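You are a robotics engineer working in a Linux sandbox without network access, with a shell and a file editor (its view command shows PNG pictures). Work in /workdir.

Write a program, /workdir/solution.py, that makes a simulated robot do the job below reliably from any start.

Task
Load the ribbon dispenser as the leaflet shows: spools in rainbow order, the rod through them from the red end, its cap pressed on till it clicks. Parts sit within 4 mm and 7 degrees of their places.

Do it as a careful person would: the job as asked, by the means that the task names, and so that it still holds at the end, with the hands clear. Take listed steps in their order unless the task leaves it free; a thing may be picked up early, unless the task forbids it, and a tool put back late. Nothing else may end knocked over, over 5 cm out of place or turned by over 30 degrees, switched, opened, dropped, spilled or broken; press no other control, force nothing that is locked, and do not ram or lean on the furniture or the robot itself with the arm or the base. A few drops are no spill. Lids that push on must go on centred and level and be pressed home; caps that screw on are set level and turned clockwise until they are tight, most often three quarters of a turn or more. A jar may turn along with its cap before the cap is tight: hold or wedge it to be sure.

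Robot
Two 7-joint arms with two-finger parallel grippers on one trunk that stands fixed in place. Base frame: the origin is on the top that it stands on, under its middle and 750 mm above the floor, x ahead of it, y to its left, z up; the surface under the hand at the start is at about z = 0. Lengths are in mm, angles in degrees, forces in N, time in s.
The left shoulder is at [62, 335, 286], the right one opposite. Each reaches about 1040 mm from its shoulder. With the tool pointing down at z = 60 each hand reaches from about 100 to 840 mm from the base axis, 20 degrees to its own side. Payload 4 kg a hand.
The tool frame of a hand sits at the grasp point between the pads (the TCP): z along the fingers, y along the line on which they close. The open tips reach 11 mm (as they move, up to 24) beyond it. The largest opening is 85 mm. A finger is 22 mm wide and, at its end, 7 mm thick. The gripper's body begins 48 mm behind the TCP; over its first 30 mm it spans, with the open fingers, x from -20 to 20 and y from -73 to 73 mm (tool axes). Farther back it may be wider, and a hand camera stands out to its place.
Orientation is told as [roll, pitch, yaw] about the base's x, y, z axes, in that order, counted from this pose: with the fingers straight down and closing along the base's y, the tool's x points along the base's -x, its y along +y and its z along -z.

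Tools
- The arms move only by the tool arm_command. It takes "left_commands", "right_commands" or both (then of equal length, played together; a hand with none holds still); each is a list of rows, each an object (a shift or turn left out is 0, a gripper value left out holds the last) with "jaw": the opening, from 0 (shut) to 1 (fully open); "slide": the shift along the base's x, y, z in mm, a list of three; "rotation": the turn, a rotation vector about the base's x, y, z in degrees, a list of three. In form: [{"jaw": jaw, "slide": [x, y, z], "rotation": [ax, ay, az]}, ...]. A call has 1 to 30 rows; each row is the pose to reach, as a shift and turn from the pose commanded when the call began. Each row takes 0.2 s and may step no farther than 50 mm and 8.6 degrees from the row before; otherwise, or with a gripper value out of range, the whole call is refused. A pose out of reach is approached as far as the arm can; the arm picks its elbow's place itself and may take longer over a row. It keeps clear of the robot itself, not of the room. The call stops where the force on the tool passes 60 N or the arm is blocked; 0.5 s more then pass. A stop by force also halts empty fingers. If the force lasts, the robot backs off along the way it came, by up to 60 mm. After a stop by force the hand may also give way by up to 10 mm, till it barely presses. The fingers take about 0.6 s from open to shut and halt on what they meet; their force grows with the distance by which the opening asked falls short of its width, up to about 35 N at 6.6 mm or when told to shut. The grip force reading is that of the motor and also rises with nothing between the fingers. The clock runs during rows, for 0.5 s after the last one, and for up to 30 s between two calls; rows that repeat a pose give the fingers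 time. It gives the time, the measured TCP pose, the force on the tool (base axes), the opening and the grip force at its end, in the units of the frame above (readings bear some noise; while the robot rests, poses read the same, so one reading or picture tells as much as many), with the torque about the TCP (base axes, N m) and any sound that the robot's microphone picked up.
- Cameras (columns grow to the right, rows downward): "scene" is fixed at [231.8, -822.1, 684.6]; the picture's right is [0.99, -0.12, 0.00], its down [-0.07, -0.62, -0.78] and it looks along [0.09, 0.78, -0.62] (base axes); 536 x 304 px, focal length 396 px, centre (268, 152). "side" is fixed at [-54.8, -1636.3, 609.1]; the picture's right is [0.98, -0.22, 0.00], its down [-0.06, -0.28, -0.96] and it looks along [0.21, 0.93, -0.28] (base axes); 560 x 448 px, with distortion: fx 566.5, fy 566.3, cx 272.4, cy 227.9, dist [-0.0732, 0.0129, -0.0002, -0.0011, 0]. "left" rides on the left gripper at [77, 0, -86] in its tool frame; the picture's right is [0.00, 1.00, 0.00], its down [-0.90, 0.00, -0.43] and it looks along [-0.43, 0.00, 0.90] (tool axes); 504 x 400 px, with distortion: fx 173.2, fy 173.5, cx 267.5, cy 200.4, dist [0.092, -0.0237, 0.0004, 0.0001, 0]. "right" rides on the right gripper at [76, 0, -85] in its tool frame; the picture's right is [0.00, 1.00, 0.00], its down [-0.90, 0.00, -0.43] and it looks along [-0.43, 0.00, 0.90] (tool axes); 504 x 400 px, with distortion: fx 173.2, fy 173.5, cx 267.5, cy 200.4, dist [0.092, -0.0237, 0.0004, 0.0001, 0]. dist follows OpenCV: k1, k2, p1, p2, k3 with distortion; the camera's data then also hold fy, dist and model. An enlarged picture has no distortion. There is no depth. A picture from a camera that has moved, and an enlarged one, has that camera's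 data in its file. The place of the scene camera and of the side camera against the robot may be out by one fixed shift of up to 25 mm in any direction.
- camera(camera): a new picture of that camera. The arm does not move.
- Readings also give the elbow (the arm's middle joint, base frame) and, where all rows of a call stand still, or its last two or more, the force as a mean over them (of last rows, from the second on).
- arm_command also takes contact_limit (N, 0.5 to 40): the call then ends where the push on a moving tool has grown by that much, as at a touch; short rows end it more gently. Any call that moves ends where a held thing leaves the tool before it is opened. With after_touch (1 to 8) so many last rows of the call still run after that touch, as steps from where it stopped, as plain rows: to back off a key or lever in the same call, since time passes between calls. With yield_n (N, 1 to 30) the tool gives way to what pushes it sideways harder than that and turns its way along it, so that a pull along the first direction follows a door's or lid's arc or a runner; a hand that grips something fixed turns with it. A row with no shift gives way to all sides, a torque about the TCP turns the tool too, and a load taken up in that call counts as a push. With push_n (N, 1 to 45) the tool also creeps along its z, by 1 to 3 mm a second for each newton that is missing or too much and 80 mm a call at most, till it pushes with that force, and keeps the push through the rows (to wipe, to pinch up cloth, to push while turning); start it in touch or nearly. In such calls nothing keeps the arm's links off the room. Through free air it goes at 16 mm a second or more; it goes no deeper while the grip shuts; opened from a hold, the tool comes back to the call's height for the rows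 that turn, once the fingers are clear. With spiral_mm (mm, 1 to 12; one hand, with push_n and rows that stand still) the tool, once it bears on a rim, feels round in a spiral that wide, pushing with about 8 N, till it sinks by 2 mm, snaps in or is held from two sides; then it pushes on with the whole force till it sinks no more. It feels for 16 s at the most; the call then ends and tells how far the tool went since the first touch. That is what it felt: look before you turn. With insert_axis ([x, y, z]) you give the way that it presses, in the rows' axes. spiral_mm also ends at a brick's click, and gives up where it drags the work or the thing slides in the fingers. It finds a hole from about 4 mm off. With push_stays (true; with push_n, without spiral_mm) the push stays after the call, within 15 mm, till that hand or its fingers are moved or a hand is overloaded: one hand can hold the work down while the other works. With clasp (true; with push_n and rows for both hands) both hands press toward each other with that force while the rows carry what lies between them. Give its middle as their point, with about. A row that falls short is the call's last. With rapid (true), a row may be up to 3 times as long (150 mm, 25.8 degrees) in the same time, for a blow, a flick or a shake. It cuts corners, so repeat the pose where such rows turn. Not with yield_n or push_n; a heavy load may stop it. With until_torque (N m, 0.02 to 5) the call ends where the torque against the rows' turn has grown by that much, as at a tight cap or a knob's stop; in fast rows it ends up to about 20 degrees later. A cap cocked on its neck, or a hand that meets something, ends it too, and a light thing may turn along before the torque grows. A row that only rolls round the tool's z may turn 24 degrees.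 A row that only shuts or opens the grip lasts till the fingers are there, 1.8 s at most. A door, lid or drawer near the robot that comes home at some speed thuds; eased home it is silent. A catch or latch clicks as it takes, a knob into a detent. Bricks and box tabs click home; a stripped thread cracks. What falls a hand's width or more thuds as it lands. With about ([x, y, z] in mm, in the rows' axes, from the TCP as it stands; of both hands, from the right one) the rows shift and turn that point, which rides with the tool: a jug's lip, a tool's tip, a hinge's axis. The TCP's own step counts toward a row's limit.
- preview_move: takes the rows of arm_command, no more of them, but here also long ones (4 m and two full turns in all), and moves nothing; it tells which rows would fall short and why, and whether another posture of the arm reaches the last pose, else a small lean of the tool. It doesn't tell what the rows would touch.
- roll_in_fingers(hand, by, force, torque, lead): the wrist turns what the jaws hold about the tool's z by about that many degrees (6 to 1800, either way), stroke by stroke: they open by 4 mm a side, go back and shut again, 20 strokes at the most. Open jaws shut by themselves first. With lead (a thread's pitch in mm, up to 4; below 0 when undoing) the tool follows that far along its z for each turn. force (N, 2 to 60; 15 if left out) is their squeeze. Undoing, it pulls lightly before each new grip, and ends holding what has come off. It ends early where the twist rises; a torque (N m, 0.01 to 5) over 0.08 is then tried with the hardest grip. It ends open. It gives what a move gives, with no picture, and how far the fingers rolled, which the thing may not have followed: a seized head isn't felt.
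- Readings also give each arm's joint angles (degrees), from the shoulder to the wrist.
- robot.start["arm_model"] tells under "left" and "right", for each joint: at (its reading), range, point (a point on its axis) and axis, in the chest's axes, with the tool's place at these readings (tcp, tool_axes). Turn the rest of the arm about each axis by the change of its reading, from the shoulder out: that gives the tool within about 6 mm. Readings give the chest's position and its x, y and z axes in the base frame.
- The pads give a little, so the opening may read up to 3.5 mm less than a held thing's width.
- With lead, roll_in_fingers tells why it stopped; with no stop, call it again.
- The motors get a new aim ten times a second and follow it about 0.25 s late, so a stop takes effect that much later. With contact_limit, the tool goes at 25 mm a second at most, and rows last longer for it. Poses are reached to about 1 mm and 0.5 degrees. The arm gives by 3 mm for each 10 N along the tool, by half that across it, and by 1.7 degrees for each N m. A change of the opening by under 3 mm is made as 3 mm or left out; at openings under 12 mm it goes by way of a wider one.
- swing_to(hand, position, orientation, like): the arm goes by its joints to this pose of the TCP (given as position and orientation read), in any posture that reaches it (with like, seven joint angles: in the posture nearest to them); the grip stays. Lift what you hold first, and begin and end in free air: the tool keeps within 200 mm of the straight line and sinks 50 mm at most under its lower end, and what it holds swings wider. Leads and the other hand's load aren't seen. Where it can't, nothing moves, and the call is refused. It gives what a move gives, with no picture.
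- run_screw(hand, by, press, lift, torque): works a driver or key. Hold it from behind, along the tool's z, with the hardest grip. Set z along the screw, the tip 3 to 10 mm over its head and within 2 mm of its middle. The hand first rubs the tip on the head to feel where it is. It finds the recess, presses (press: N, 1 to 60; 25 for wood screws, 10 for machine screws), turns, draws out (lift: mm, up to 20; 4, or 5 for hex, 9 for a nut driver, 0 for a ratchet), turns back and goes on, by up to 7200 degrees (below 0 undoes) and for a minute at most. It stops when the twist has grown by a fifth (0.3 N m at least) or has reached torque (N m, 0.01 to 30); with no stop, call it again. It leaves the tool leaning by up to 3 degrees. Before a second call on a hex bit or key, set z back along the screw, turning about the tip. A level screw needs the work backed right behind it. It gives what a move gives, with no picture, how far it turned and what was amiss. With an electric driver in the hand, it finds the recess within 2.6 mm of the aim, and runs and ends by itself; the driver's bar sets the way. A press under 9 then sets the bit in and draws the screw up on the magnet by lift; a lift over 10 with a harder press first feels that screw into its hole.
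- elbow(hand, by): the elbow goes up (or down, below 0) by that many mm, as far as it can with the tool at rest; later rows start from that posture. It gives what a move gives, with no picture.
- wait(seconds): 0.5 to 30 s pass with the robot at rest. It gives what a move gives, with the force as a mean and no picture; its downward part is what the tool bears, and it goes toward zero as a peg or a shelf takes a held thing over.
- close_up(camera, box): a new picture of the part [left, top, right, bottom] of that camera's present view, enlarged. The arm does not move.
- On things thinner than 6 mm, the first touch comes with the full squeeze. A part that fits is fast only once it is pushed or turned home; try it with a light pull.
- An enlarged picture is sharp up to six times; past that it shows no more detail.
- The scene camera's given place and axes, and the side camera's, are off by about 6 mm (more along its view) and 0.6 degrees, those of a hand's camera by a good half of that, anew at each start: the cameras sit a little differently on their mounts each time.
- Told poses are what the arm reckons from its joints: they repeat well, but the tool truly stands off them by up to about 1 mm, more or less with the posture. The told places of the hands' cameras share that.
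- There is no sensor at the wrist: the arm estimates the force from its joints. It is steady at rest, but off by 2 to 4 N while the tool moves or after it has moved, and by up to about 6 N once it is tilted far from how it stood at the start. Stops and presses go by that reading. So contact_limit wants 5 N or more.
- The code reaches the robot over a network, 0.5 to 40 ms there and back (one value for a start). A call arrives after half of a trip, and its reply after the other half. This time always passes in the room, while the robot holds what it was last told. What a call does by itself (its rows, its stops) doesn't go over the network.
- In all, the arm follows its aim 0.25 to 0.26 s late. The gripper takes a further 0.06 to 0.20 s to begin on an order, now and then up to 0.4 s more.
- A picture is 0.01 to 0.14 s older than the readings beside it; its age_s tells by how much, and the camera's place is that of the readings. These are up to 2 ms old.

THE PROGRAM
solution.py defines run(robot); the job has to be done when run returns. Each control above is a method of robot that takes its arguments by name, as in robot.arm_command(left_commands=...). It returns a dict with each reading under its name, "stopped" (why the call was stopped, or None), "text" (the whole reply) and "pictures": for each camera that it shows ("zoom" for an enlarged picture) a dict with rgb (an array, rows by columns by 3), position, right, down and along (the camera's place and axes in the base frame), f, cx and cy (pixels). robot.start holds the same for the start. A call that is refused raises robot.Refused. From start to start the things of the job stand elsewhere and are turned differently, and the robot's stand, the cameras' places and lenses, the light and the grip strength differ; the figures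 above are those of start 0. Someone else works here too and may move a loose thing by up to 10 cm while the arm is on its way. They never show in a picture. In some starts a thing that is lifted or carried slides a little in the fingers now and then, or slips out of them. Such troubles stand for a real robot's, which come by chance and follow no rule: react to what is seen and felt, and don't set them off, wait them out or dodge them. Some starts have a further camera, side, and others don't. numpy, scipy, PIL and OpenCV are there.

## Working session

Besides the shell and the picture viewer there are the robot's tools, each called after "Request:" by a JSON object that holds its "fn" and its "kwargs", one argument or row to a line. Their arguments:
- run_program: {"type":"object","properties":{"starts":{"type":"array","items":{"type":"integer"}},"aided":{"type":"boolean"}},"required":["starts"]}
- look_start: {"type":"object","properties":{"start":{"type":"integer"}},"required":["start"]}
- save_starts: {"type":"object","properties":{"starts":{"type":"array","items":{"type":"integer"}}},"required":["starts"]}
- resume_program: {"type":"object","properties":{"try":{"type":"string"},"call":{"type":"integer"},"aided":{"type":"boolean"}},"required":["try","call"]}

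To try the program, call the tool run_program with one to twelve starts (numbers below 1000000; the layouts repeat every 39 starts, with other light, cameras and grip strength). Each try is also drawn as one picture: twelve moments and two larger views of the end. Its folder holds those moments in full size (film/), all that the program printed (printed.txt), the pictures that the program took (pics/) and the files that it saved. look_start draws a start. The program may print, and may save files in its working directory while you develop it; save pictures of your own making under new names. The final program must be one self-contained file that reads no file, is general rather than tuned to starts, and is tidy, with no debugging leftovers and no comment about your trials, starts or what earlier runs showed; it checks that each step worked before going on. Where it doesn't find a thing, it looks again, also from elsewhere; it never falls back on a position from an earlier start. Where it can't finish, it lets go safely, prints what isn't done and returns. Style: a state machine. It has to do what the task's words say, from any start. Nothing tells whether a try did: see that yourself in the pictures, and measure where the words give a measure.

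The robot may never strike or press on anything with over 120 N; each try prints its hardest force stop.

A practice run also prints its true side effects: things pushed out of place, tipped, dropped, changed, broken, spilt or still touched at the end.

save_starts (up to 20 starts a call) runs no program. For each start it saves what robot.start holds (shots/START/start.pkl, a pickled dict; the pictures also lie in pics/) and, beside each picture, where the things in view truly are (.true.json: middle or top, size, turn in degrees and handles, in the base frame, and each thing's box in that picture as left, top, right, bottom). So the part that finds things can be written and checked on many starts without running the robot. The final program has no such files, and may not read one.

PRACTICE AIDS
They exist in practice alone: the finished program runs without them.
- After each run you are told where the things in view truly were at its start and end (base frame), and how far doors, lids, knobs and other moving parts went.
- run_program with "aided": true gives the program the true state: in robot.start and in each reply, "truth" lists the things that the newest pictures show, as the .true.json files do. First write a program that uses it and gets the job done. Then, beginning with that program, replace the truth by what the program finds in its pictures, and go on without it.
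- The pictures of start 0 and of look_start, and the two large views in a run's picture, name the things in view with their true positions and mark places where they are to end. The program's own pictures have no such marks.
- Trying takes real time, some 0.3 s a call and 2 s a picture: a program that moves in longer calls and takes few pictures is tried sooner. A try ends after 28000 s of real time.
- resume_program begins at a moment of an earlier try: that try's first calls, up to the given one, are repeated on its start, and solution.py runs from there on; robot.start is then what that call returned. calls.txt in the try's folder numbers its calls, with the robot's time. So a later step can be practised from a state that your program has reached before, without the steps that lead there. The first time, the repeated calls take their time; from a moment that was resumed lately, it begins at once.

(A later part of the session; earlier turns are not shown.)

```bash
cd /workdir; cat src/h_job.py
```

```text
# ---------------------------------------------------------- the state machine

def snapped(heard):
    return "snap" in heard or "click" in heard


class Job:
    """Each state does one step, checks that it worked, and returns the next state."""
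    PATIENCE = {"decide": 200, "search": 30, "recover": 10}  # visits to a state for one part

    def __init__(self, robot):
        self.robot, self.room = robot, Room()
        self.arms = Arm(robot, "left"), Arm(robot, "right")
        self.arms[0].other, self.arms[1].other = self.arms[::-1]
        self.tactics = Tactics(self.room, self.arms)
        self.planner = self.tactics.planner
        self.eyes = Eyes(robot, self.room, self.arms, self.planner)
        self.part, self.visits = STEPS[0], Counter()
        self.inspected = set()  # the parts that have been checked in the dispenser as a whole
        self.stuck = False      # whether the dispenser has proved to stand badly for this part
        self.carryings = []     # the options for moving it

    def run(self):
        state = self.survey
        while state:
            name = state.__name__
            self.visits[name, self.part] += 1
            if self.visits[name, self.part] > self.PATIENCE.get(name, 8):
                state = self.give_up
            try:
                state = state()
            except (Setback, self.robot.Refused) as trouble:
                print(f"{name} ({self.part}): {trouble}")
                self.stuck |= (isinstance(trouble, NoWay) and name in ("seat", "aim", "brace")
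                               and self.visits[name, self.part] % 3 == 0)
                state = self.recover

    @property
    def holder(self):
        return next((arm for arm in self.arms if arm.load), None)

    @property
    def dispenser(self):
        return self.room.things["dispenser"].pose

    def missing(self):
        held = self.holder and self.holder.load.name
        return [name for name in ("dispenser", *STEPS) if not self.room.knows(name) and name != held]

    def travel_left(self, rod):
        """How far a rod has yet to go, if its tip is in the dispenser; else None."""
        knob, tip = local(self.dispenser, placed(rod.pose, [0 * Z, ROD_TIP * Z]))
        threaded = tip[0] > max(-END_OUTSIDE, knob[0]) and np.hypot(tip[1], tip[2] - HOLE_HEIGHT) < 9
        return HOMES["rod"][0, 3] - knob[0] if threaded else None

    def awkward(self, options):
        """Whether the held part had better be laid down and taken anew."""
        return not options or (options[0].cost > HARD and not self.visits["set_down", self.part])

    def short_of_home(self, arm, left):
        """The pose of the tool that holds the rod or the cap in line, with so far left to go."""
        name = arm.load.name
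        home = self.tactics.home(name)
        return tool_for(arm.pose, arm.load, shifted(home, (left if name == "cap" else -left) * home[:3, 2]))

    # Looking and deciding

    def survey(self):
        """Looks over the table from several sides, which also calibrates both cameras."""
        for arm in self.arms:
            self.eyes.notice(self.eyes.first[arm.name])
        for arm in self.arms:
            for ahead, aside in ((450, 0.7), (220, 0.4), (420, 0.0)):
                spot = np.array([[ahead, aside * arm.chain.shoulder[1], 0]])
                with suppress(Setback):
                    self.eyes.look_from(self.eyes.views([arm], spot, sight_lines((0, 20, 35)), (360, 300)))
        return self.decide

    def decide(self):
        self.part = next((name for name in STEPS if name not in self.room.fitted), None)
        holder = self.holder
        if self.missing():
            return self.search
        if self.eyes.label_votes < 1.5 and not self.room.fitted:
            return self.find_label
        if holder and (holder.load.name != self.part or self.stuck):
            return self.set_down
        if self.part in ("rod", None) and not holder and set(self.room.fitted) - self.inspected:
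            return self.inspect
        if self.part is None:
            return self.finish
        if not holder:
            return self.arrange
        if self.part == "rod":
            return self.aim if self.travel_left(holder.carried) is None else self.thread
        return self.brace if self.part == "cap" else self.seat

    def search(self):
        """Looks for what is missing, beginning where it was last seen."""
        name = self.missing()[0]
        near = self.room.things[name].position * (1, 1, 0) if name in self.room.things else 330 * X
        if not self.eyes.explore(near):
            self.eyes.lose(name)
            raise Setback(f"not found: {', '.join(self.missing())}")
        return self.decide

    def find_label(self):
        """Looks at a side of the dispenser; its label tells which end is the red one."""
        views = []
        for side in (-1, 1):
            face = placed(self.dispenser, lattice((-35, 35), (side * (SIDE_OUTSIDE + 1),), (17,)))
            lines = [line for line in sight_lines((35, 50), 16)
                     if -side * line @ self.dispenser[:3, 1] > 0.45]
            views += dearer(self.eyes.views(self.arms, face, lines, (240, 320), self.room.others()), side)
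        self.eyes.look_from(best_first(views))
        return self.decide

    def inspect(self):
        """Checks from above that the fitted parts are at their homes."""
        unchecked = [name for name in self.room.fitted if name not in self.inspected]
        tops = np.array([self.tactics.home(name)[:3, 3] + (25 if name in RAINBOW else 13) * Z
                         for name in unchecked])
        views = self.eyes.views(self.arms, tops, sight_lines((0, 15, 30)), (200, 260),
                                [self.room.things["dispenser"]])
        _, picture = self.eyes.look_from(views)
        if "dispenser" in self.eyes.confirmed:
            self.eyes.refer(picture)
            self.inspected |= {name for name in unchecked if name in self.eyes.confirmed
                               or (name != "rod" and self.check_home(picture, name))}
        return self.decide

    def check_home(self, picture, name):
        at_home = self.eyes.at_home(picture, name)
        if at_home is False:
            self.eyes.lose(name)
        return at_home

    def sight_dispenser(self, arm):
        """A picture that shows the dispenser, if need be with the hand drawn back a little."""
        picture = self.eyes.look(arm)
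        back = 65 * unit((arm.pose @ arm.mount)[:3, 1] * (1, 1, 0)) + 30 * Z
        if "dispenser" not in self.eyes.confirmed and self.room.knows("dispenser"):
            if self.planner.options(arm, [route_by(arm.pose, 0, back)], arm.filling(),
                                    self.room.others(), arm.other.body()[0]):
                arm.move(shifted(arm.pose, back))
                picture = self.eyes.look(arm)
        if "dispenser" not in self.eyes.confirmed:
            self.eyes.lose("dispenser")
            raise Setback("the dispenser is not in sight")
        return self.eyes.refer(picture)

    # Taking and leaving

    def close_on(self, option):
        """From above a thing, finds it anew and grips it; tells whether it was still there."""
        arm, load = option.arm, option.route.load
        name, planned = load.name, option.route.poses[1]
        arm.set_gap(WIDTHS[name] + OPEN_BY)
        self.eyes.look(arm)
        if name not in self.eyes.confirmed:
            self.eyes.lose(name)
            return False
        tool = tool_for(planned, load, self.room.things[name].pose)
        shift, twist = difference(planned, tool)
        route = route_by(tool, HOVER * upward(tool), 0)
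        things = self.room.others(name, *(self.room.fitted if name == "dispenser" else ()))
        if (np.linalg.norm(shift) > 20 or np.linalg.norm(twist) > 12
                or not self.planner.options(arm, [route], jaws(name, OPEN_BY), things)):
            return False
        arm.move(shifted(tool, 35 * upward(tool)))
        arm.move(tool, contact_limit=10)
        arm.set_gap(0)
        if abs(arm.gap - WIDTHS[name]) > 3.5:
            self.eyes.lose(name)
            raise Setback(f"the fingers closed to {arm.gap:.0f} mm")
        return True

    def check_grip(self, arm):
        """Gives a load up for lost if the fingers no longer hold it."""
        name = arm.load.name
        if abs(arm.gap - WIDTHS[name]) > 5:
            self.room.put(name, arm.carried.pose)
            self.eyes.lose(name)
            arm.load = None
            raise Setback("it has slipped out of the fingers")

    def let_go(self, arm, wider=OPEN_BY):
        """Opens the fingers, notes where their load stays, and lifts the hand away."""
        if arm.load:
            self.room.put(arm.load.name, arm.carried.pose)
        arm.load = arm.claim = None
        arm.set_gap(max(arm.gap, 24) + wider)
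        arm.move(shifted(arm.pose, 25 * upward(arm.pose)), shifted(arm.pose, HOVER * upward(arm.pose)))

    def fetch(self):
        option = self.planner.reach(self.tactics.fetchings(self.part))
        if self.close_on(option):
            arm = option.arm
            arm.load = option.route.load
            self.room.remove(self.part)
            if self.part != "rod" or self.travel_left(arm.carried) is None:
                arm.move(shifted(arm.pose, HOVER * Z))
                self.check_grip(arm)
        return self.decide

    def lay_down(self, options):
        option = self.planner.reach(options)
        arm, name = option.arm, option.arm.load.name
        self.check_grip(arm)
        pose = option.route.poses[1] @ option.route.load.pose
        picture = self.eyes.look(arm)
        if name != "rod":
            with suppress(Setback):
                self.eyes.measure_load(arm, picture)
        tool = tool_for(arm.pose, arm.load, pose)
        arm.move(shifted(tool, 30 * Z))
        arm.glide(shifted(tool, -2 * Z), contact_limit=8)
        self.let_go(arm)
        self.room.put(name, shifted(pose, -Z))

    def set_down(self):
        """Lays a part down so that it can be taken by the other hand or in another way."""
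        self.lay_down(self.tactics.set_downs(self.holder))
        return self.decide

    def arrange(self):
        """Decides whether the dispenser stands well for the steps that are due."""
        steps = ("rod", "cap") if self.part == "rod" else (self.part,)
        effort = np.inf if self.stuck else self.tactics.effort(self.dispenser, steps)
        self.carryings = self.tactics.relocations(steps, effort - 6) if effort > HARD else []
        self.stuck = False
        return self.relocate if self.carryings else self.fetch

    def relocate(self):
        """Carries the dispenser to where the arms can work on it."""
        option = self.planner.reach(self.carryings)
        arm, load = option.arm, option.route.load
        swept = placed_balls(stops_along([option.route], 60)[0] @ load.pose, DISPENSER.filling)
        self.planner.make_way(arm.other, swept.reshape(-1, 4) + (0, 0, 30, 30))
        if self.close_on(option):
            *_, above, down, _ = option.route.poses
            way = Route([arm.pose, shifted(arm.pose, above[:3, 3] - down[:3, 3]), above], 0, load)
            for pose in stops_along([way], 80)[0, 1:]:
                if abs(arm.gap - WIDTHS["dispenser"]) < 5:
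                    arm.move(pose, step=15)
                    self.room.put("dispenser", arm.pose @ load.pose)
            arm.glide(shifted(arm.pose, down[:3, 3] - above[:3, 3]), contact_limit=8)
            self.room.put("dispenser", aimed((arm.pose @ load.pose)[:3, 3] * (1, 1, 0), Z,
                                             self.dispenser[:3, 0]))
            self.let_go(arm)
            self.eyes.look(arm)
            self.inspected = set()
        return self.decide

    # The spools

    def seat(self):
        arm, name = self.holder, self.part
        options = self.tactics.seatings(arm, arm.load)
        if self.awkward(options):
            return self.set_down
        above = self.planner.reach(options).route.poses[0]
        self.check_grip(arm)
        self.eyes.measure_load(arm, self.sight_dispenser(arm))
        tool = tool_for(above, arm.load, self.tactics.home(name))
        if distance(above, shifted(tool, HOVER * Z)) > 20 or angle(above[:3, 2], tool[:3, 2]) > 10:
            return self.decide
        down, height = shifted(tool, release_rise(tool, name) * Z), above[2, 3]
        for aside in (0, 2.5, -2.5, 4.5, -4.5):
            goal = shifted(down, aside * self.dispenser[:3, 0])
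            arm.move(shifted(goal, (height - goal[2, 3]) * Z))
            arm.glide(goal, contact_limit=8)
            self.check_grip(arm)
            if distance(arm.pose, goal) < 3:
                break
            height = arm.pose[2, 3] + 8
        else:
            raise Setback("the spool does not go down into its slot")
        self.let_go(arm, LOOSEN_BY)
        self.room.fit(name, HOMES[name])
        picture = self.eyes.look(arm)
        if "dispenser" in self.eyes.confirmed:
            self.check_home(self.eyes.refer(picture), name)
        return self.decide

    # The rod

    def claim_rod_way(self, arm):
        """Keeps the other arm out of the space that this one needs to bring the rod home."""
        home = tool_for(arm.pose, arm.load, self.tactics.home("rod"))
        postures = [arm.posture[None]]
        for pose in stops_along([Route([arm.pose, home], 0, None)], 50)[0]:
            postures.append(arm.chain.follow(postures[-1], pose[None])[0])
        arm.claim = arm.body(np.vstack(postures)).reshape(-1, 4)

    def aim(self):
        """Brings the rod's tip before the first hole, as measured by the other hand's camera."""
        arm = self.holder
        options = self.tactics.threadings(arm, arm.load)
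        if self.awkward(options):
            return self.set_down
        self.planner.reach(options)
        self.check_grip(arm)
        self.claim_rod_way(arm)
        before, pictures, wanted = self.dispenser, [], Z
        points = np.vstack([placed(arm.carried.pose, [(ROD_TIP - 70) * Z, ROD_TIP * Z]),
                            placed(before, lattice((-END_OUTSIDE, 0), (0,), (65,)))])
        for _ in range(2):
            views = self.eyes.views([arm.other], points, sight_lines((0, 20, 40, 55), 12), (220, 290))
            self.eyes.look_from(best_first(looking_along(views, points[1], wanted)))
            if "dispenser" not in self.eyes.confirmed or distance(before, self.dispenser) > 20:
                arm.claim = None
                return self.decide
            pictures.append(self.eyes.refer(self.eyes.close_up(arm.other, points, 45)))
            wanted = unit(np.cross(pictures[0].eye - points[1], arm.carried.axis))
        self.eyes.measure_held_rod(arm, pictures)
        tool = self.short_of_home(arm, ROD_TRAVEL)
        arm.move(shifted(tool, 20 * Z), tool)
        expected, load = arm.carried.pose, arm.load
        self.eyes.measure_held_rod(arm, [self.eyes.refer(self.eyes.close_up(arm.other, points, 45))])
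        if np.linalg.norm(local(expected, placed(arm.carried.pose, [ROD_TIP * Z]))[0, :2]) > 2.5:
            raise Setback("the rod has shifted in the fingers")
        arm.load = load
        return self.thread

    def thread(self):
        """Pushes the rod home in stages; the dispenser slides along if the tip is caught.

        The knob is kept a little high: on the first hole's edge, a low one would lever the tip up.
        """
        arm, catches = self.holder, 0
        left = self.travel_left(arm.carried) or ROD_TRAVEL
        while left > 0:
            before, stage = self.dispenser, next(stage for stage in ROD_STAGES if stage < left)
            rise = (1.3 + 1.2 * catches) * min((ROD_TRAVEL - stage) / 160, 1)
            goal = shifted(self.short_of_home(arm, stage), rise * Z)
            arm.glide(goal, contact_limit=12)
            self.check_grip(arm)
            self.eyes.look(arm.other)
            pushed = local(before, self.dispenser[:3, 3])[0]
            seen = self.room.knows("dispenser")
            if seen and distance(arm.pose, goal) < 6 and (pushed < 5 or stage < 0):
                left = stage
                continue
            catches, left = catches + 1, (self.travel_left(arm.carried) or ROD_TRAVEL) + 15
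            if catches > 3 or left > ROD_STAGES[0] or not seen:
                arm.move(self.short_of_home(arm, ROD_TRAVEL), contact_limit=12)
                self.inspected = set()
                raise Setback("the rod's tip was caught")
            arm.move(self.short_of_home(arm, left), contact_limit=12)
        self.let_go(arm)
        self.room.fit("rod", HOMES["rod"])
        return self.decide

    # The cap

    def brace(self):
        """Takes hold of the knob, so that the rod stays when the cap is pressed on."""
        pairs = self.tactics.cappings(self.holder, self.holder.load)
        if self.awkward([press for press, _ in pairs]):
            return self.set_down
        press, brace = pairs[(self.visits["brace", "cap"] - 1) % len(pairs)]
        self.planner.reach_both(press, brace)
        self.check_grip(press.arm)
        if not self.close_on(brace):
            raise Setback("the knob is not where it was")
        slack = max(self.travel_left(self.room.things["rod"]), 0)
        brace.arm.move(shifted(brace.arm.pose, slack * self.dispenser[:3, 0]))
        self.room.fit("rod", HOMES["rod"])
        return self.press

    def press(self):
        """Presses the cap onto the rod's tip until the microphone hears it snap."""
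        arm = self.holder
        self.sight_dispenser(arm)
        before = self.short_of_home(arm, CAP_TRAVEL + 8)
        arm.move(shifted(before, 40 * Z), before)
        self.check_grip(arm)
        end = placed(self.dispenser, lattice((END_OUTSIDE, 60), (-40, 40), (0, 57)))
        picture = self.eyes.close_up(arm, np.vstack([end, placed(arm.carried.pose, CAP.corners)]))
        self.eyes.measure_load(arm, self.eyes.refer(picture))
        arm.move(self.short_of_home(arm, 18))
        idle, inward, heard = arm.force, -self.dispenser[:3, 0], ""
        for push in (26, 6, 6, 5, 5, 5):
            heard += str(arm.glide(shifted(arm.pose, push * inward), step=2, contact_limit=35).get("heard"))
            if snapped(heard) or (idle - arm.force) @ inward > 34:
                break
        for _ in range(2):
            arm.glide(shifted(arm.pose, GIVE * ((arm.force - idle) @ inward) * inward), step=4)
        if not snapped(heard):
            self.draw_cap_off(arm)
        self.let_go(arm)
        self.let_go(arm.other)
        self.room.fit("cap", HOMES["cap"])
        self.inspected = set()
        return self.decide

    def draw_cap_off(self, arm):
        """Tries an unheard cap with a light pull, and starts afresh unless it holds."""
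        start = arm.pose
        arm.glide(self.short_of_home(arm, CAP_TRAVEL), step=2, contact_limit=9)
        if distance(arm.pose, start) > 16:
            raise Setback("the cap has not snapped on")
        arm.glide(start, step=4)

    # Trouble and the end

    def recover(self):
        """Frees the hands from whatever they were at, so that the next try starts afresh."""
        for arm in self.arms:
            arm.claim = None
            if arm.load:
                with suppress(Setback):
                    self.check_grip(arm)
            if arm.pose[2, 3] < 90:
                if arm.load and not (arm.load.name == "rod" and self.travel_left(arm.carried)):
                    arm.glide(shifted(arm.pose, HOVER * Z))
                else:
                    self.let_go(arm)
        return self.decide

    def give_up(self):
        with suppress(Setback, self.robot.Refused):
            self.recover()
            if self.holder:
                self.lay_down(self.tactics.set_downs(self.holder, for_good=True))
        print("Not done:", ", ".join(name for name in STEPS if name not in self.room.fitted))

    def finish(self):
        print("Done: the spools are in rainbow order, the rod is through them and its cap is on.")


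def run(robot):
    Job(robot).run()
```

```bash
cd /workdir; cat src/f_eyes.py
```

```text
# ------------------------------------------------------------------- looking

# A spool's top seen along a ray of a hand camera; a mark names one spool at one place.
Sighting = namedtuple("Sighting", "camera told ray mark error")

# A camera may be rolled about a line of sight, and is tipped so that its fingers,
# which begin at this slope below its axis, keep out of the view.
ROLLS = make_pose(np.zeros((8, 3)), turn(np.outer(range(0, 360, 45), Z)) @ turn(-12 * X))
FINGERS_SLOPE = 0.16


def sight_lines(tilts, count=8):
    """Lines of sight from all round, tilted so far from straight down."""
    return [np.sin(tilt) * out - np.cos(tilt) * Z for tilt in np.radians(tilts)
            for out in circle(1, 0, count if tilt else 1)]


def looking_along(views, point, line):
    """Makes those views cheaper that see a point along a line."""
    return [view._replace(cost=view.cost - 14 * abs(
        unit((view.route.poses[0] @ view.arm.mount)[:3, 3] - point) @ line)) for view in views]


def on_table(thing):
    """Whether a spool or the cap stands on the table on one of its faces."""
    return abs(thing.axis[2]) > 0.99 and thing.position[2] < 16


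class Eyes:
    """Takes pictures with the hand cameras and keeps the room up to date from them."""

    def __init__(self, robot, room, arms, planner):
        self.robot, self.room, self.arms, self.planner = robot, room, arms, planner
        self.first, self.album, self.sightings, self.moves = {}, [], [], Counter()
        self.searched = np.zeros(room.CELLS, bool)
        self.label_votes = 0.0
        self.confirmed = set()  # the things that the newest picture has shown
        feet = np.vstack([MAST[:7], *(arm.chain.column for arm in arms),
                          *(arm.body()[0, :10] for arm in arms)])
        room.clear(inside_hull(feet, room.spots, 50))
        for name in ("scene", "left", "right"):
            lens = next((arm.lens for arm in arms if arm.name == name), Lens())
            self.first[name] = Picture(robot.start["pictures"][name], lens, self.robot_balls())
            self.first[name].balance()
            self.map_ground(self.first[name])

    def robot_balls(self):
        parts = [np.vstack([arm.chain.column, arm.body(filling=hand_filling(arm.gap))[0]])
                 for arm in self.arms]
        return np.vstack([MAST, *parts])

    def covers(self, *names):
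        """The things that may hide the named ones, held things included."""
        held = [arm.carried for arm in self.arms if arm.load and arm.load.name not in names]
        return self.room.others("rod rest", *names) + held

    def close_up(self, arm, points, border=15.0):
        """An enlarged picture of the points, with a border of so many mm round them."""
        view = copy(self.first[arm.name])
        view.told = arm.pose @ arm.mount
        pixels = view.project(points)
        ahead = pixels[:, 0] > -1e4
        if not ahead.any():
            raise Setback(f"the {arm.name} camera looks the wrong way")
        pixels = pixels[ahead].clip(0, view.size)
        middle = (pixels.min(axis=0) + pixels.max(axis=0)) / 2
        half = np.ptp(pixels, axis=0) / 2 + border * view.scale(points[ahead].mean(axis=0))
        half = np.maximum(half, max(36, 0.6 * half.max()))
        box = np.concatenate([(middle - half).clip(0), np.minimum(middle + half, view.size)])
        data = self.robot.close_up(camera=arm.name, box=box.round().tolist())["pictures"]["zoom"]
        return Picture(data, arm.lens, self.robot_balls())

    def views(self, arms, points, lines, distances, covers=()):
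        """Options from which a camera has the points in clear view along one of the lines."""
        options = []
        for arm in arms:
            sight = np.linalg.inv(arm.mount)
            robot = np.vstack([MAST, arm.chain.column, arm.other.chain.column])
            if arm.other.claim is not None:
                robot = np.vstack([robot, arm.other.body(filling=hand_filling(arm.other.gap))[0]])
            routes = []
            for line, (rank, away) in product(lines, enumerate(distances)):
                eye = points.mean(axis=0) - away * line
                rays = balls(np.linspace(points, eye, 30)[2:].reshape(-1, 3), 0)
                if ball_gaps(rays[None], robot) > 0 and not any(
                        cover.hides(eye, points).any() for cover in covers):
                    routes += [route_by(camera @ sight, cost=0.5 * rank + self.staleness(camera))
                               for camera in aimed(eye, line, Z) @ ROLLS
                               if np.all(local(camera, points) @ (0, 1, -FINGERS_SLOPE) < 0)]
            options += self.planner.options(arm, routes, arm.filling(), self.room.others())
        return best_first(options)

    def staleness(self, camera):
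        """How much a view repeats the last ones."""
        changes = [np.linalg.norm(difference(picture.told, camera), axis=1) for picture in self.album]
        return sum(3 * np.exp(-shift / 400 - twist / 40) for shift, twist in changes)

    def look_from(self, options):
        """Goes to the best of the views and looks; returns the arm and its picture."""
        arm = self.planner.reach(options).arm
        return arm, self.look(arm)

    def look(self, arm):
        data = self.robot.camera(camera=arm.name)["pictures"][arm.name]
        picture = Picture(data, arm.lens, self.robot_balls())
        self.notice(picture)
        return picture

    def notice(self, picture):
        """Checks the known things against a picture and seeks the others in it."""
        self.album, self.confirmed = [*self.album[-5:], picture], set()
        held = [arm.load.name for arm in self.arms if arm.load]
        for name, follow, seek in (("dispenser", self.follow_dispenser, self.seek_dispenser),
                                   ("rod", self.follow_rod, self.seek_rod),
                                   *((name, self.follow_part, self.seek_part)
                                     for name in (*RAINBOW, "cap"))):
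            if self.room.knows(name):
                follow(name, picture)
            if not self.room.knows(name) and name not in held:
                seek(name, picture)
        if "rod rest" in self.room.things and "leaflet" not in self.room.things:
            self.seek_leaflet()
        self.map_ground(picture)
        self.calibrate()

    def confirm(self, name, pose):
        self.room.put(name, pose)
        self.confirmed.add(name)

    def explore(self, near):
        """Looks at ground near a point that has not been searched; tells whether any was left."""
        spots = self.room.spots
        reach = np.min([np.linalg.norm(spots - arm.chain.shoulder, axis=2) for arm in self.arms], 0)
        for _ in range(8):
            left = ~self.searched & (reach < 930) & (self.room.margin(spots)[1] > -15)
            left &= spots[..., 0] > -60
            worth = left * (ndimage.gaussian_filter(left * 1.0, 5)
                            * np.exp(-np.linalg.norm(spots - near, axis=2) / 150))
            if not left.any():
                break
            spot = spots[np.unravel_index(worth.argmax(), worth.shape)]
            self.searched |= np.linalg.norm(spots - spot, axis=2) < 70
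            views = self.views(self.arms, spot[None] + 30 * Z, sight_lines((0, 20, 40)), (300, 240, 380),
                               [thing for thing in self.room.others() if thing.name == "leaflet"])
            if views:
                self.look_from(views)
                return True
        return False

    def lose(self, name):
        """Starts a new search; the earlier pictures are out of date."""
        self.room.lose(name)
        self.searched[:] = False
        self.album = self.album[-1:]

    def map_ground(self, picture):
        spots = self.room.spots
        seen = picture.shows(spots.reshape(-1, 3), self.covers()).reshape(self.room.CELLS)
        self.room.clear(seen & is_wood(picture.sample(picture.tones, spots)))
        if any(picture.lens is arm.lens for arm in self.arms):
            offset = picture.eye - spots
            self.searched |= seen & (offset[..., 2] / (offset ** 2).sum(axis=2) > 1 / 650)

    def on_free_ground(self, point):
        return self.room.margin(point)[1] > -15 and not any(
            thing.distances(point[None])[0] < 0 for thing in self.room.others()
            if thing.name == "leaflet")

    @staticmethod
    def in_good_view(picture, thing, covers):
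        return (len(traced(picture, thing, freedoms([X]), covers)[0]) > 80
                and np.linalg.norm(picture.eye - thing.position) < 480)

    # The spools and the cap

    def follow_part(self, name, picture):
        thing, covers = self.room.things[name], self.covers(name)
        share = colour_share(picture, thing, covers)
        if share is None or picture.scale(thing.position) < 0.3 or name in self.room.fitted:
            return
        fit = fit_outline([picture], name, thing.pose, freedoms([8 * X, 8 * Y]), covers)
        if ((fit.quality > 0.45 and stands_out(picture, Thing(name, fit.pose), covers))
                or (fit.quality > 0.65 and share > 0.15)):
            self.confirm(name, fit.pose)
            self.note_sighting(picture, name, fit)
        elif share < 0.45 and picture.shows(placed(thing.pose, thing.shape.corners)).all():
            self.lose(name)

    def seek_part(self, name, picture):
        covers, best = self.covers(name), None
        if name in self.room.lost and self.room.knows("dispenser") and self.at_home(picture, name):
            self.room.fit(name, HOMES[name])
            return
        for pixel in blobs(picture, name):
            point = picture.on_level(pixel, 20)[0]
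            if self.on_free_ground(point) and picture.scale(point) > 0.25:
                fit = self.identify(name, picture, pixel, covers, thorough=name in self.room.lost)
                if fit and (best is None or fit.quality > best.quality):
                    best = fit
        if best:
            self.moves[name] += 1
            self.confirm(name, best.pose)
            self.note_sighting(picture, name, best)
            if self.room.knows("dispenser") and self.near_home(name, best.pose):
                self.room.fit(name, HOMES[name])

    def identify(self, name, picture, pixel, covers, thorough):
        """The best fit of a spool or the cap at a pixel, if there is a good one."""
        heights = [height for height in (42, 58, 75) if thorough and any(
            thing.distances(picture.on_level(pixel, height))[0] < 30 for thing in covers
            if thing.name in ("dispenser", "rod"))]
        poses, fits = resting_poses(picture, name, pixel, heights)[:None if thorough else 1], []
        if heights and name in RAINBOW and "dispenser" in self.room.things:
            slots = self.room.things["dispenser"].pose @ np.array([HOMES[spool] for spool in RAINBOW])
            slot = slots[np.linalg.norm(picture.project(slots[:, :3, 3]) - pixel, axis=1).argmin()]
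            poses.insert(0, (slot, freedoms([3 * slot[:3, 2]])))
        for pose, twists in poses:
            fit = fit_outline([picture], name, pose, twists, covers)
            taken = any(cover.distances(fit.pose[None, :3, 3])[0] < 8 for cover in covers
                        if cover.name in (*RAINBOW, "cap"))
            if fit.count > 30 and not taken and stands_out(picture, Thing(name, fit.pose), covers):
                fits.append(fit._replace(quality=fit.quality - 0.01 * len(twists)))
                if fit.quality > 0.85:
                    break
        best = max(fits, key=lambda fit: fit.quality, default=None)
        return best if best and best.quality > 0.45 else None

    def note_sighting(self, picture, name, fit):
        top = fit.pose[:3, 3] + SPOOL_HALF * Z
        offset = picture.eye - top
        away = np.linalg.norm(offset)
        if (name in RAINBOW and on_table(Thing(name, fit.pose)) and fit.quality > 0.6
                and offset[2] > 0.55 * away):
            camera = [arm.lens for arm in self.arms].index(picture.lens)
            self.sightings.append(Sighting(camera, picture.told, unit(local(picture.pose(), top)),
                                           f"{name} {self.moves[name]}",
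                                           0.4 + 0.002 * away ** 2 / offset[2]))

    def calibrate(self):
        """Finds how the hand cameras sit, such that all sightings of each spool agree."""
        if len(self.sightings) < 6:
            return
        cameras, told, rays, marks, errors = map(np.array, zip(*self.sightings))
        marks = np.unique(marks, return_inverse=True)[1]
        blend = (marks == marks[:, None]) / errors ** 2
        blend /= blend.sum(axis=1, keepdims=True)

        def misses(values):
            offsets = values.reshape(2, 6)[cameras]
            poses = told @ make_pose(offsets[:, :3], turn(offsets[:, 3:]))
            eyes, lines = poses[:, :3, 3], (poses[:, :3, :3] @ rays[..., None])[..., 0]
            tops = (eyes + lines * (2 * SPOOL_HALF - eyes[:, 2:]) / lines[:, 2:])[:, :2]
            return np.concatenate([((tops - blend @ tops) / errors[:, None]).ravel(),
                                   values / np.tile(np.repeat((2.5, 0.3), 3), 2)])

        start = np.concatenate([arm.lens.offset for arm in self.arms])
        offsets = least_squares(misses, start, loss="soft_l1", max_nfev=8).x.reshape(2, 6)
        for arm, offset in zip(self.arms, offsets):
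            arm.lens.offset = offset

    def measure_load(self, arm, picture):
        """Measures how a spool or the cap lies in the fingers of the picture's own hand."""
        x, y, z = arm.pose[:3, :3].T
        for slack in (1, 3.5):
            fit = fit_outline([picture], arm.load.name, arm.carried.pose,
                              freedoms([4 * slack * x, 1.5 * y, 4 * slack * z], [7 * slack * y]), None)
            if fit.quality > 0.5:
                arm.hold(fit.pose)
                return
        raise Setback(f"the {arm.load.name} part cannot be made out in the fingers")

    def near_home(self, name, pose):
        home = self.room.things["dispenser"].pose @ HOMES[name]
        askew = angle(pose[:3, 2], home[:3, 2])
        return distance(pose, home) < 6 and min(askew, 180 - askew) < 11

    def at_home(self, picture, name):
        """Whether a spool is down in its slot, or the cap on the rod; None if it is out of view."""
        home, covers = self.room.things["dispenser"].pose @ HOMES[name], self.covers(name)
        share = colour_share(picture, Thing(name, home), covers)
        if share is None or picture.scale(home[:3, 3]) < 0.45:
            return None
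        twists = freedoms([4 * home[:3, 2], 2 * home[:3, 1], 3 * Z], 4 * home[:3, :2].T)
        fit = fit_outline([picture], name, home, twists, covers)
        if fit.count < 25:
            return None
        return bool(fit.quality > 0.33 and share > 0.4 and self.near_home(name, fit.pose))

    # The dispenser

    def refer(self, picture):
        """Corrects a picture's camera pose such that it shows the dispenser where it is known."""
        pose = self.room.things["dispenser"].pose
        fit = fit_outline([picture], "dispenser", pose,
                          freedoms(3 * np.eye(3), [0.3 * X, 0.3 * Y, 0.7 * Z]), self.covers("dispenser"))
        if fit.quality < 0.25:
            raise Setback("the dispenser cannot be made out")
        picture.correction = pose @ np.linalg.inv(fit.pose) @ picture.correction
        return picture

    def follow_dispenser(self, name, picture):
        thing, covers = self.room.things[name], self.covers(name)
        if not self.in_good_view(picture, thing, covers):
            return
        fit = fit_outline([picture], name, thing.pose, freedoms([8 * X, 8 * Y], [3 * Z]), covers)
        rivals = [fit_outline([picture], name, shifted(fit.pose, fit.pose[:3, 0] * x),
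                              freedoms([X, Y], [Z]), covers, search=False).quality
                  for x in DIVIDERS if x]
        if fit.quality > max(0.3, max(rivals) - 0.03):
            self.confirm(name, fit.pose)
            self.read_label([picture])
        else:
            self.lose(name)

    def seek_dispenser(self, name, _picture):
        covers = self.covers(name, *self.room.fitted)
        fits = [fit_outline(self.album, name, pose, freedoms([14 * X, 14 * Y], [5 * Z]), covers)
                for score, pose in best_places(name, pale_wood_view(self.album, 28, covers))
                if score > 0.1 and self.on_free_ground(pose[:3, 3])]
        best = max(fits, key=lambda fit: fit.quality, default=None)
        if best and best.quality > (0.3 if self.room.fitted else 0.42) and best.count > 150:
            before = self.room.things.get(name)
            back = before is not None and before.pose[:3, 0] @ best.pose[:3, 0] < 0
            self.room.put(name, best.pose @ make_pose(rotation=turn(180 * back * Z)))
            self.label_votes = 0.0
            self.read_label(self.album)

    def read_label(self, pictures):
        """Turns the dispenser's frame round if its label shows on the other side."""
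        pose = self.room.things["dispenser"].pose
        self.label_votes += label_evidence(pictures, pose, self.covers("dispenser"))
        if self.label_votes < 0 and not self.room.fitted:
            self.room.put("dispenser", pose @ make_pose(rotation=turn(180 * Z)))
            self.label_votes *= -1

    # The rod, its rest and the leaflet

    def fit_rod(self, pictures, pose, slack=1.0):
        """Fits the rod where it lies; its quality is the worse of the shaft's and the knob's."""
        covers, along, across = self.covers("rod"), pose[:3, 2], unit(np.cross(Z, pose[:3, 2]))
        fit = fit_outline(pictures, "rod", pose,
                          freedoms([12 * slack * along, 6 * slack * across], [2 * slack * Z]), covers)
        knob = fit_outline(pictures, "knob", fit.pose, freedoms([3 * along, 2 * across]), covers)
        return fit._replace(quality=min(fit.quality, knob.quality + 0.1))

    def measure_held_rod(self, arm, pictures):
        """Measures how the rod lies in one hand's fingers from the other hand's pictures."""
        along, across = arm.carried.axis, arm.pose[:3, 1]
        up = np.cross(along, across)
        for slack in (1, 4):
            twists = freedoms([4 * slack * along, 1.5 * across, 2 * slack * up],
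                              [3 * slack * across, 1.2 * up])
            fit = fit_outline(pictures, "rod", arm.carried.pose, twists, self.covers("rod"))
            if fit.quality > 0.45:
                arm.hold(fit.pose)
                return
        raise Setback("the rod cannot be made out in the fingers")

    def follow_rod(self, name, picture):
        thing, covers = self.room.things[name], self.covers(name)
        if (picture.shows(placed(thing.pose, KNOB.corners), covers).mean() < 0.7
                or picture.scale(thing.position) < (0.7 if name in self.room.fitted else 0.4)):
            return
        if name in self.room.fitted:
            across = unit(np.cross(Z, thing.axis))
            fit = fit_outline([picture], "knob", thing.pose, freedoms([6 * thing.axis, 2 * across]), covers)
            if fit.quality > 0.3:
                self.room.fit(name, np.linalg.inv(self.room.things["dispenser"].pose) @ fit.pose)
                self.confirmed.add(name)
            elif "dispenser" in self.confirmed:
                self.lose(name)
        elif self.in_good_view(picture, thing, covers):
            fit = self.fit_rod([picture], thing.pose)
            if fit.quality > 0.25:
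                self.confirm(name, fit.pose)
            else:
                self.lose(name)

    def seek_rod(self, name, picture):
        """Seeks the rod on its rest; once it was lost, also on the table and in the dispenser."""
        covers, fits, lost = self.covers(name), [], name in self.room.lost
        for knob, tip in ((ROD_REST_HEIGHT,) * 2, (12, 4))[:1 + lost]:
            view = pale_wood_view(self.album, (knob + tip) / 2, covers)
            for score, pose in best_places(name, view):
                if score > 0.2 and self.on_free_ground(pose[:3, 3]):
                    axis = pose[:3, 0] * ROD_TIP + (tip - knob) * Z
                    fits.append(self.fit_rod(self.album, aimed(pose[:3, 3] + knob * Z, axis, Z), 1.8))
        if lost and "dispenser" in self.confirmed:
            home = self.room.things["dispenser"].pose @ HOMES[name]
            fits += [self.fit_rod([picture], shifted(home, -left * home[:3, 2]), 0.7)
                     for left in range(0, 160, 14)]
        best = max(fits, key=lambda fit: fit.quality, default=None)
        if best and best.quality > 0.42:
            self.room.put(name, best.pose)
            if not lost:
                middle = placed(best.pose, [REST_FROM_KNOB * Z])[0] * (1, 1, 0)
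                self.room.put("rod rest", aimed(middle, Z, best.pose[:3, 2]))

    def seek_leaflet(self):
        """Looks for the leaflet on either side of the rod's rest."""
        for side in (0, 180):
            pose = self.room.things["rod rest"].pose @ make_pose(rotation=turn(side * Z))
            pose = shifted(pose, 100 * pose[:3, 1])
            fit = fit_outline(self.album, "leaflet", pose, freedoms([40 * X, 40 * Y], [4 * Z]))
            face = placed(fit.pose, lattice(range(-180, 181, 20), (0,), (0,))
                          + 0.1 * np.array([0, LEAFLET_LEAN, LEAFLET_HEIGHT]))
            tones = np.vstack([picture.sample(picture.tones, face[picture.shows(face)])
                               for picture in self.album])
            if fit.quality > 0.55 and fit.count > 70 and is_wood(tones).mean() < 0.3:
                self.room.put("leaflet", fit.pose)
```

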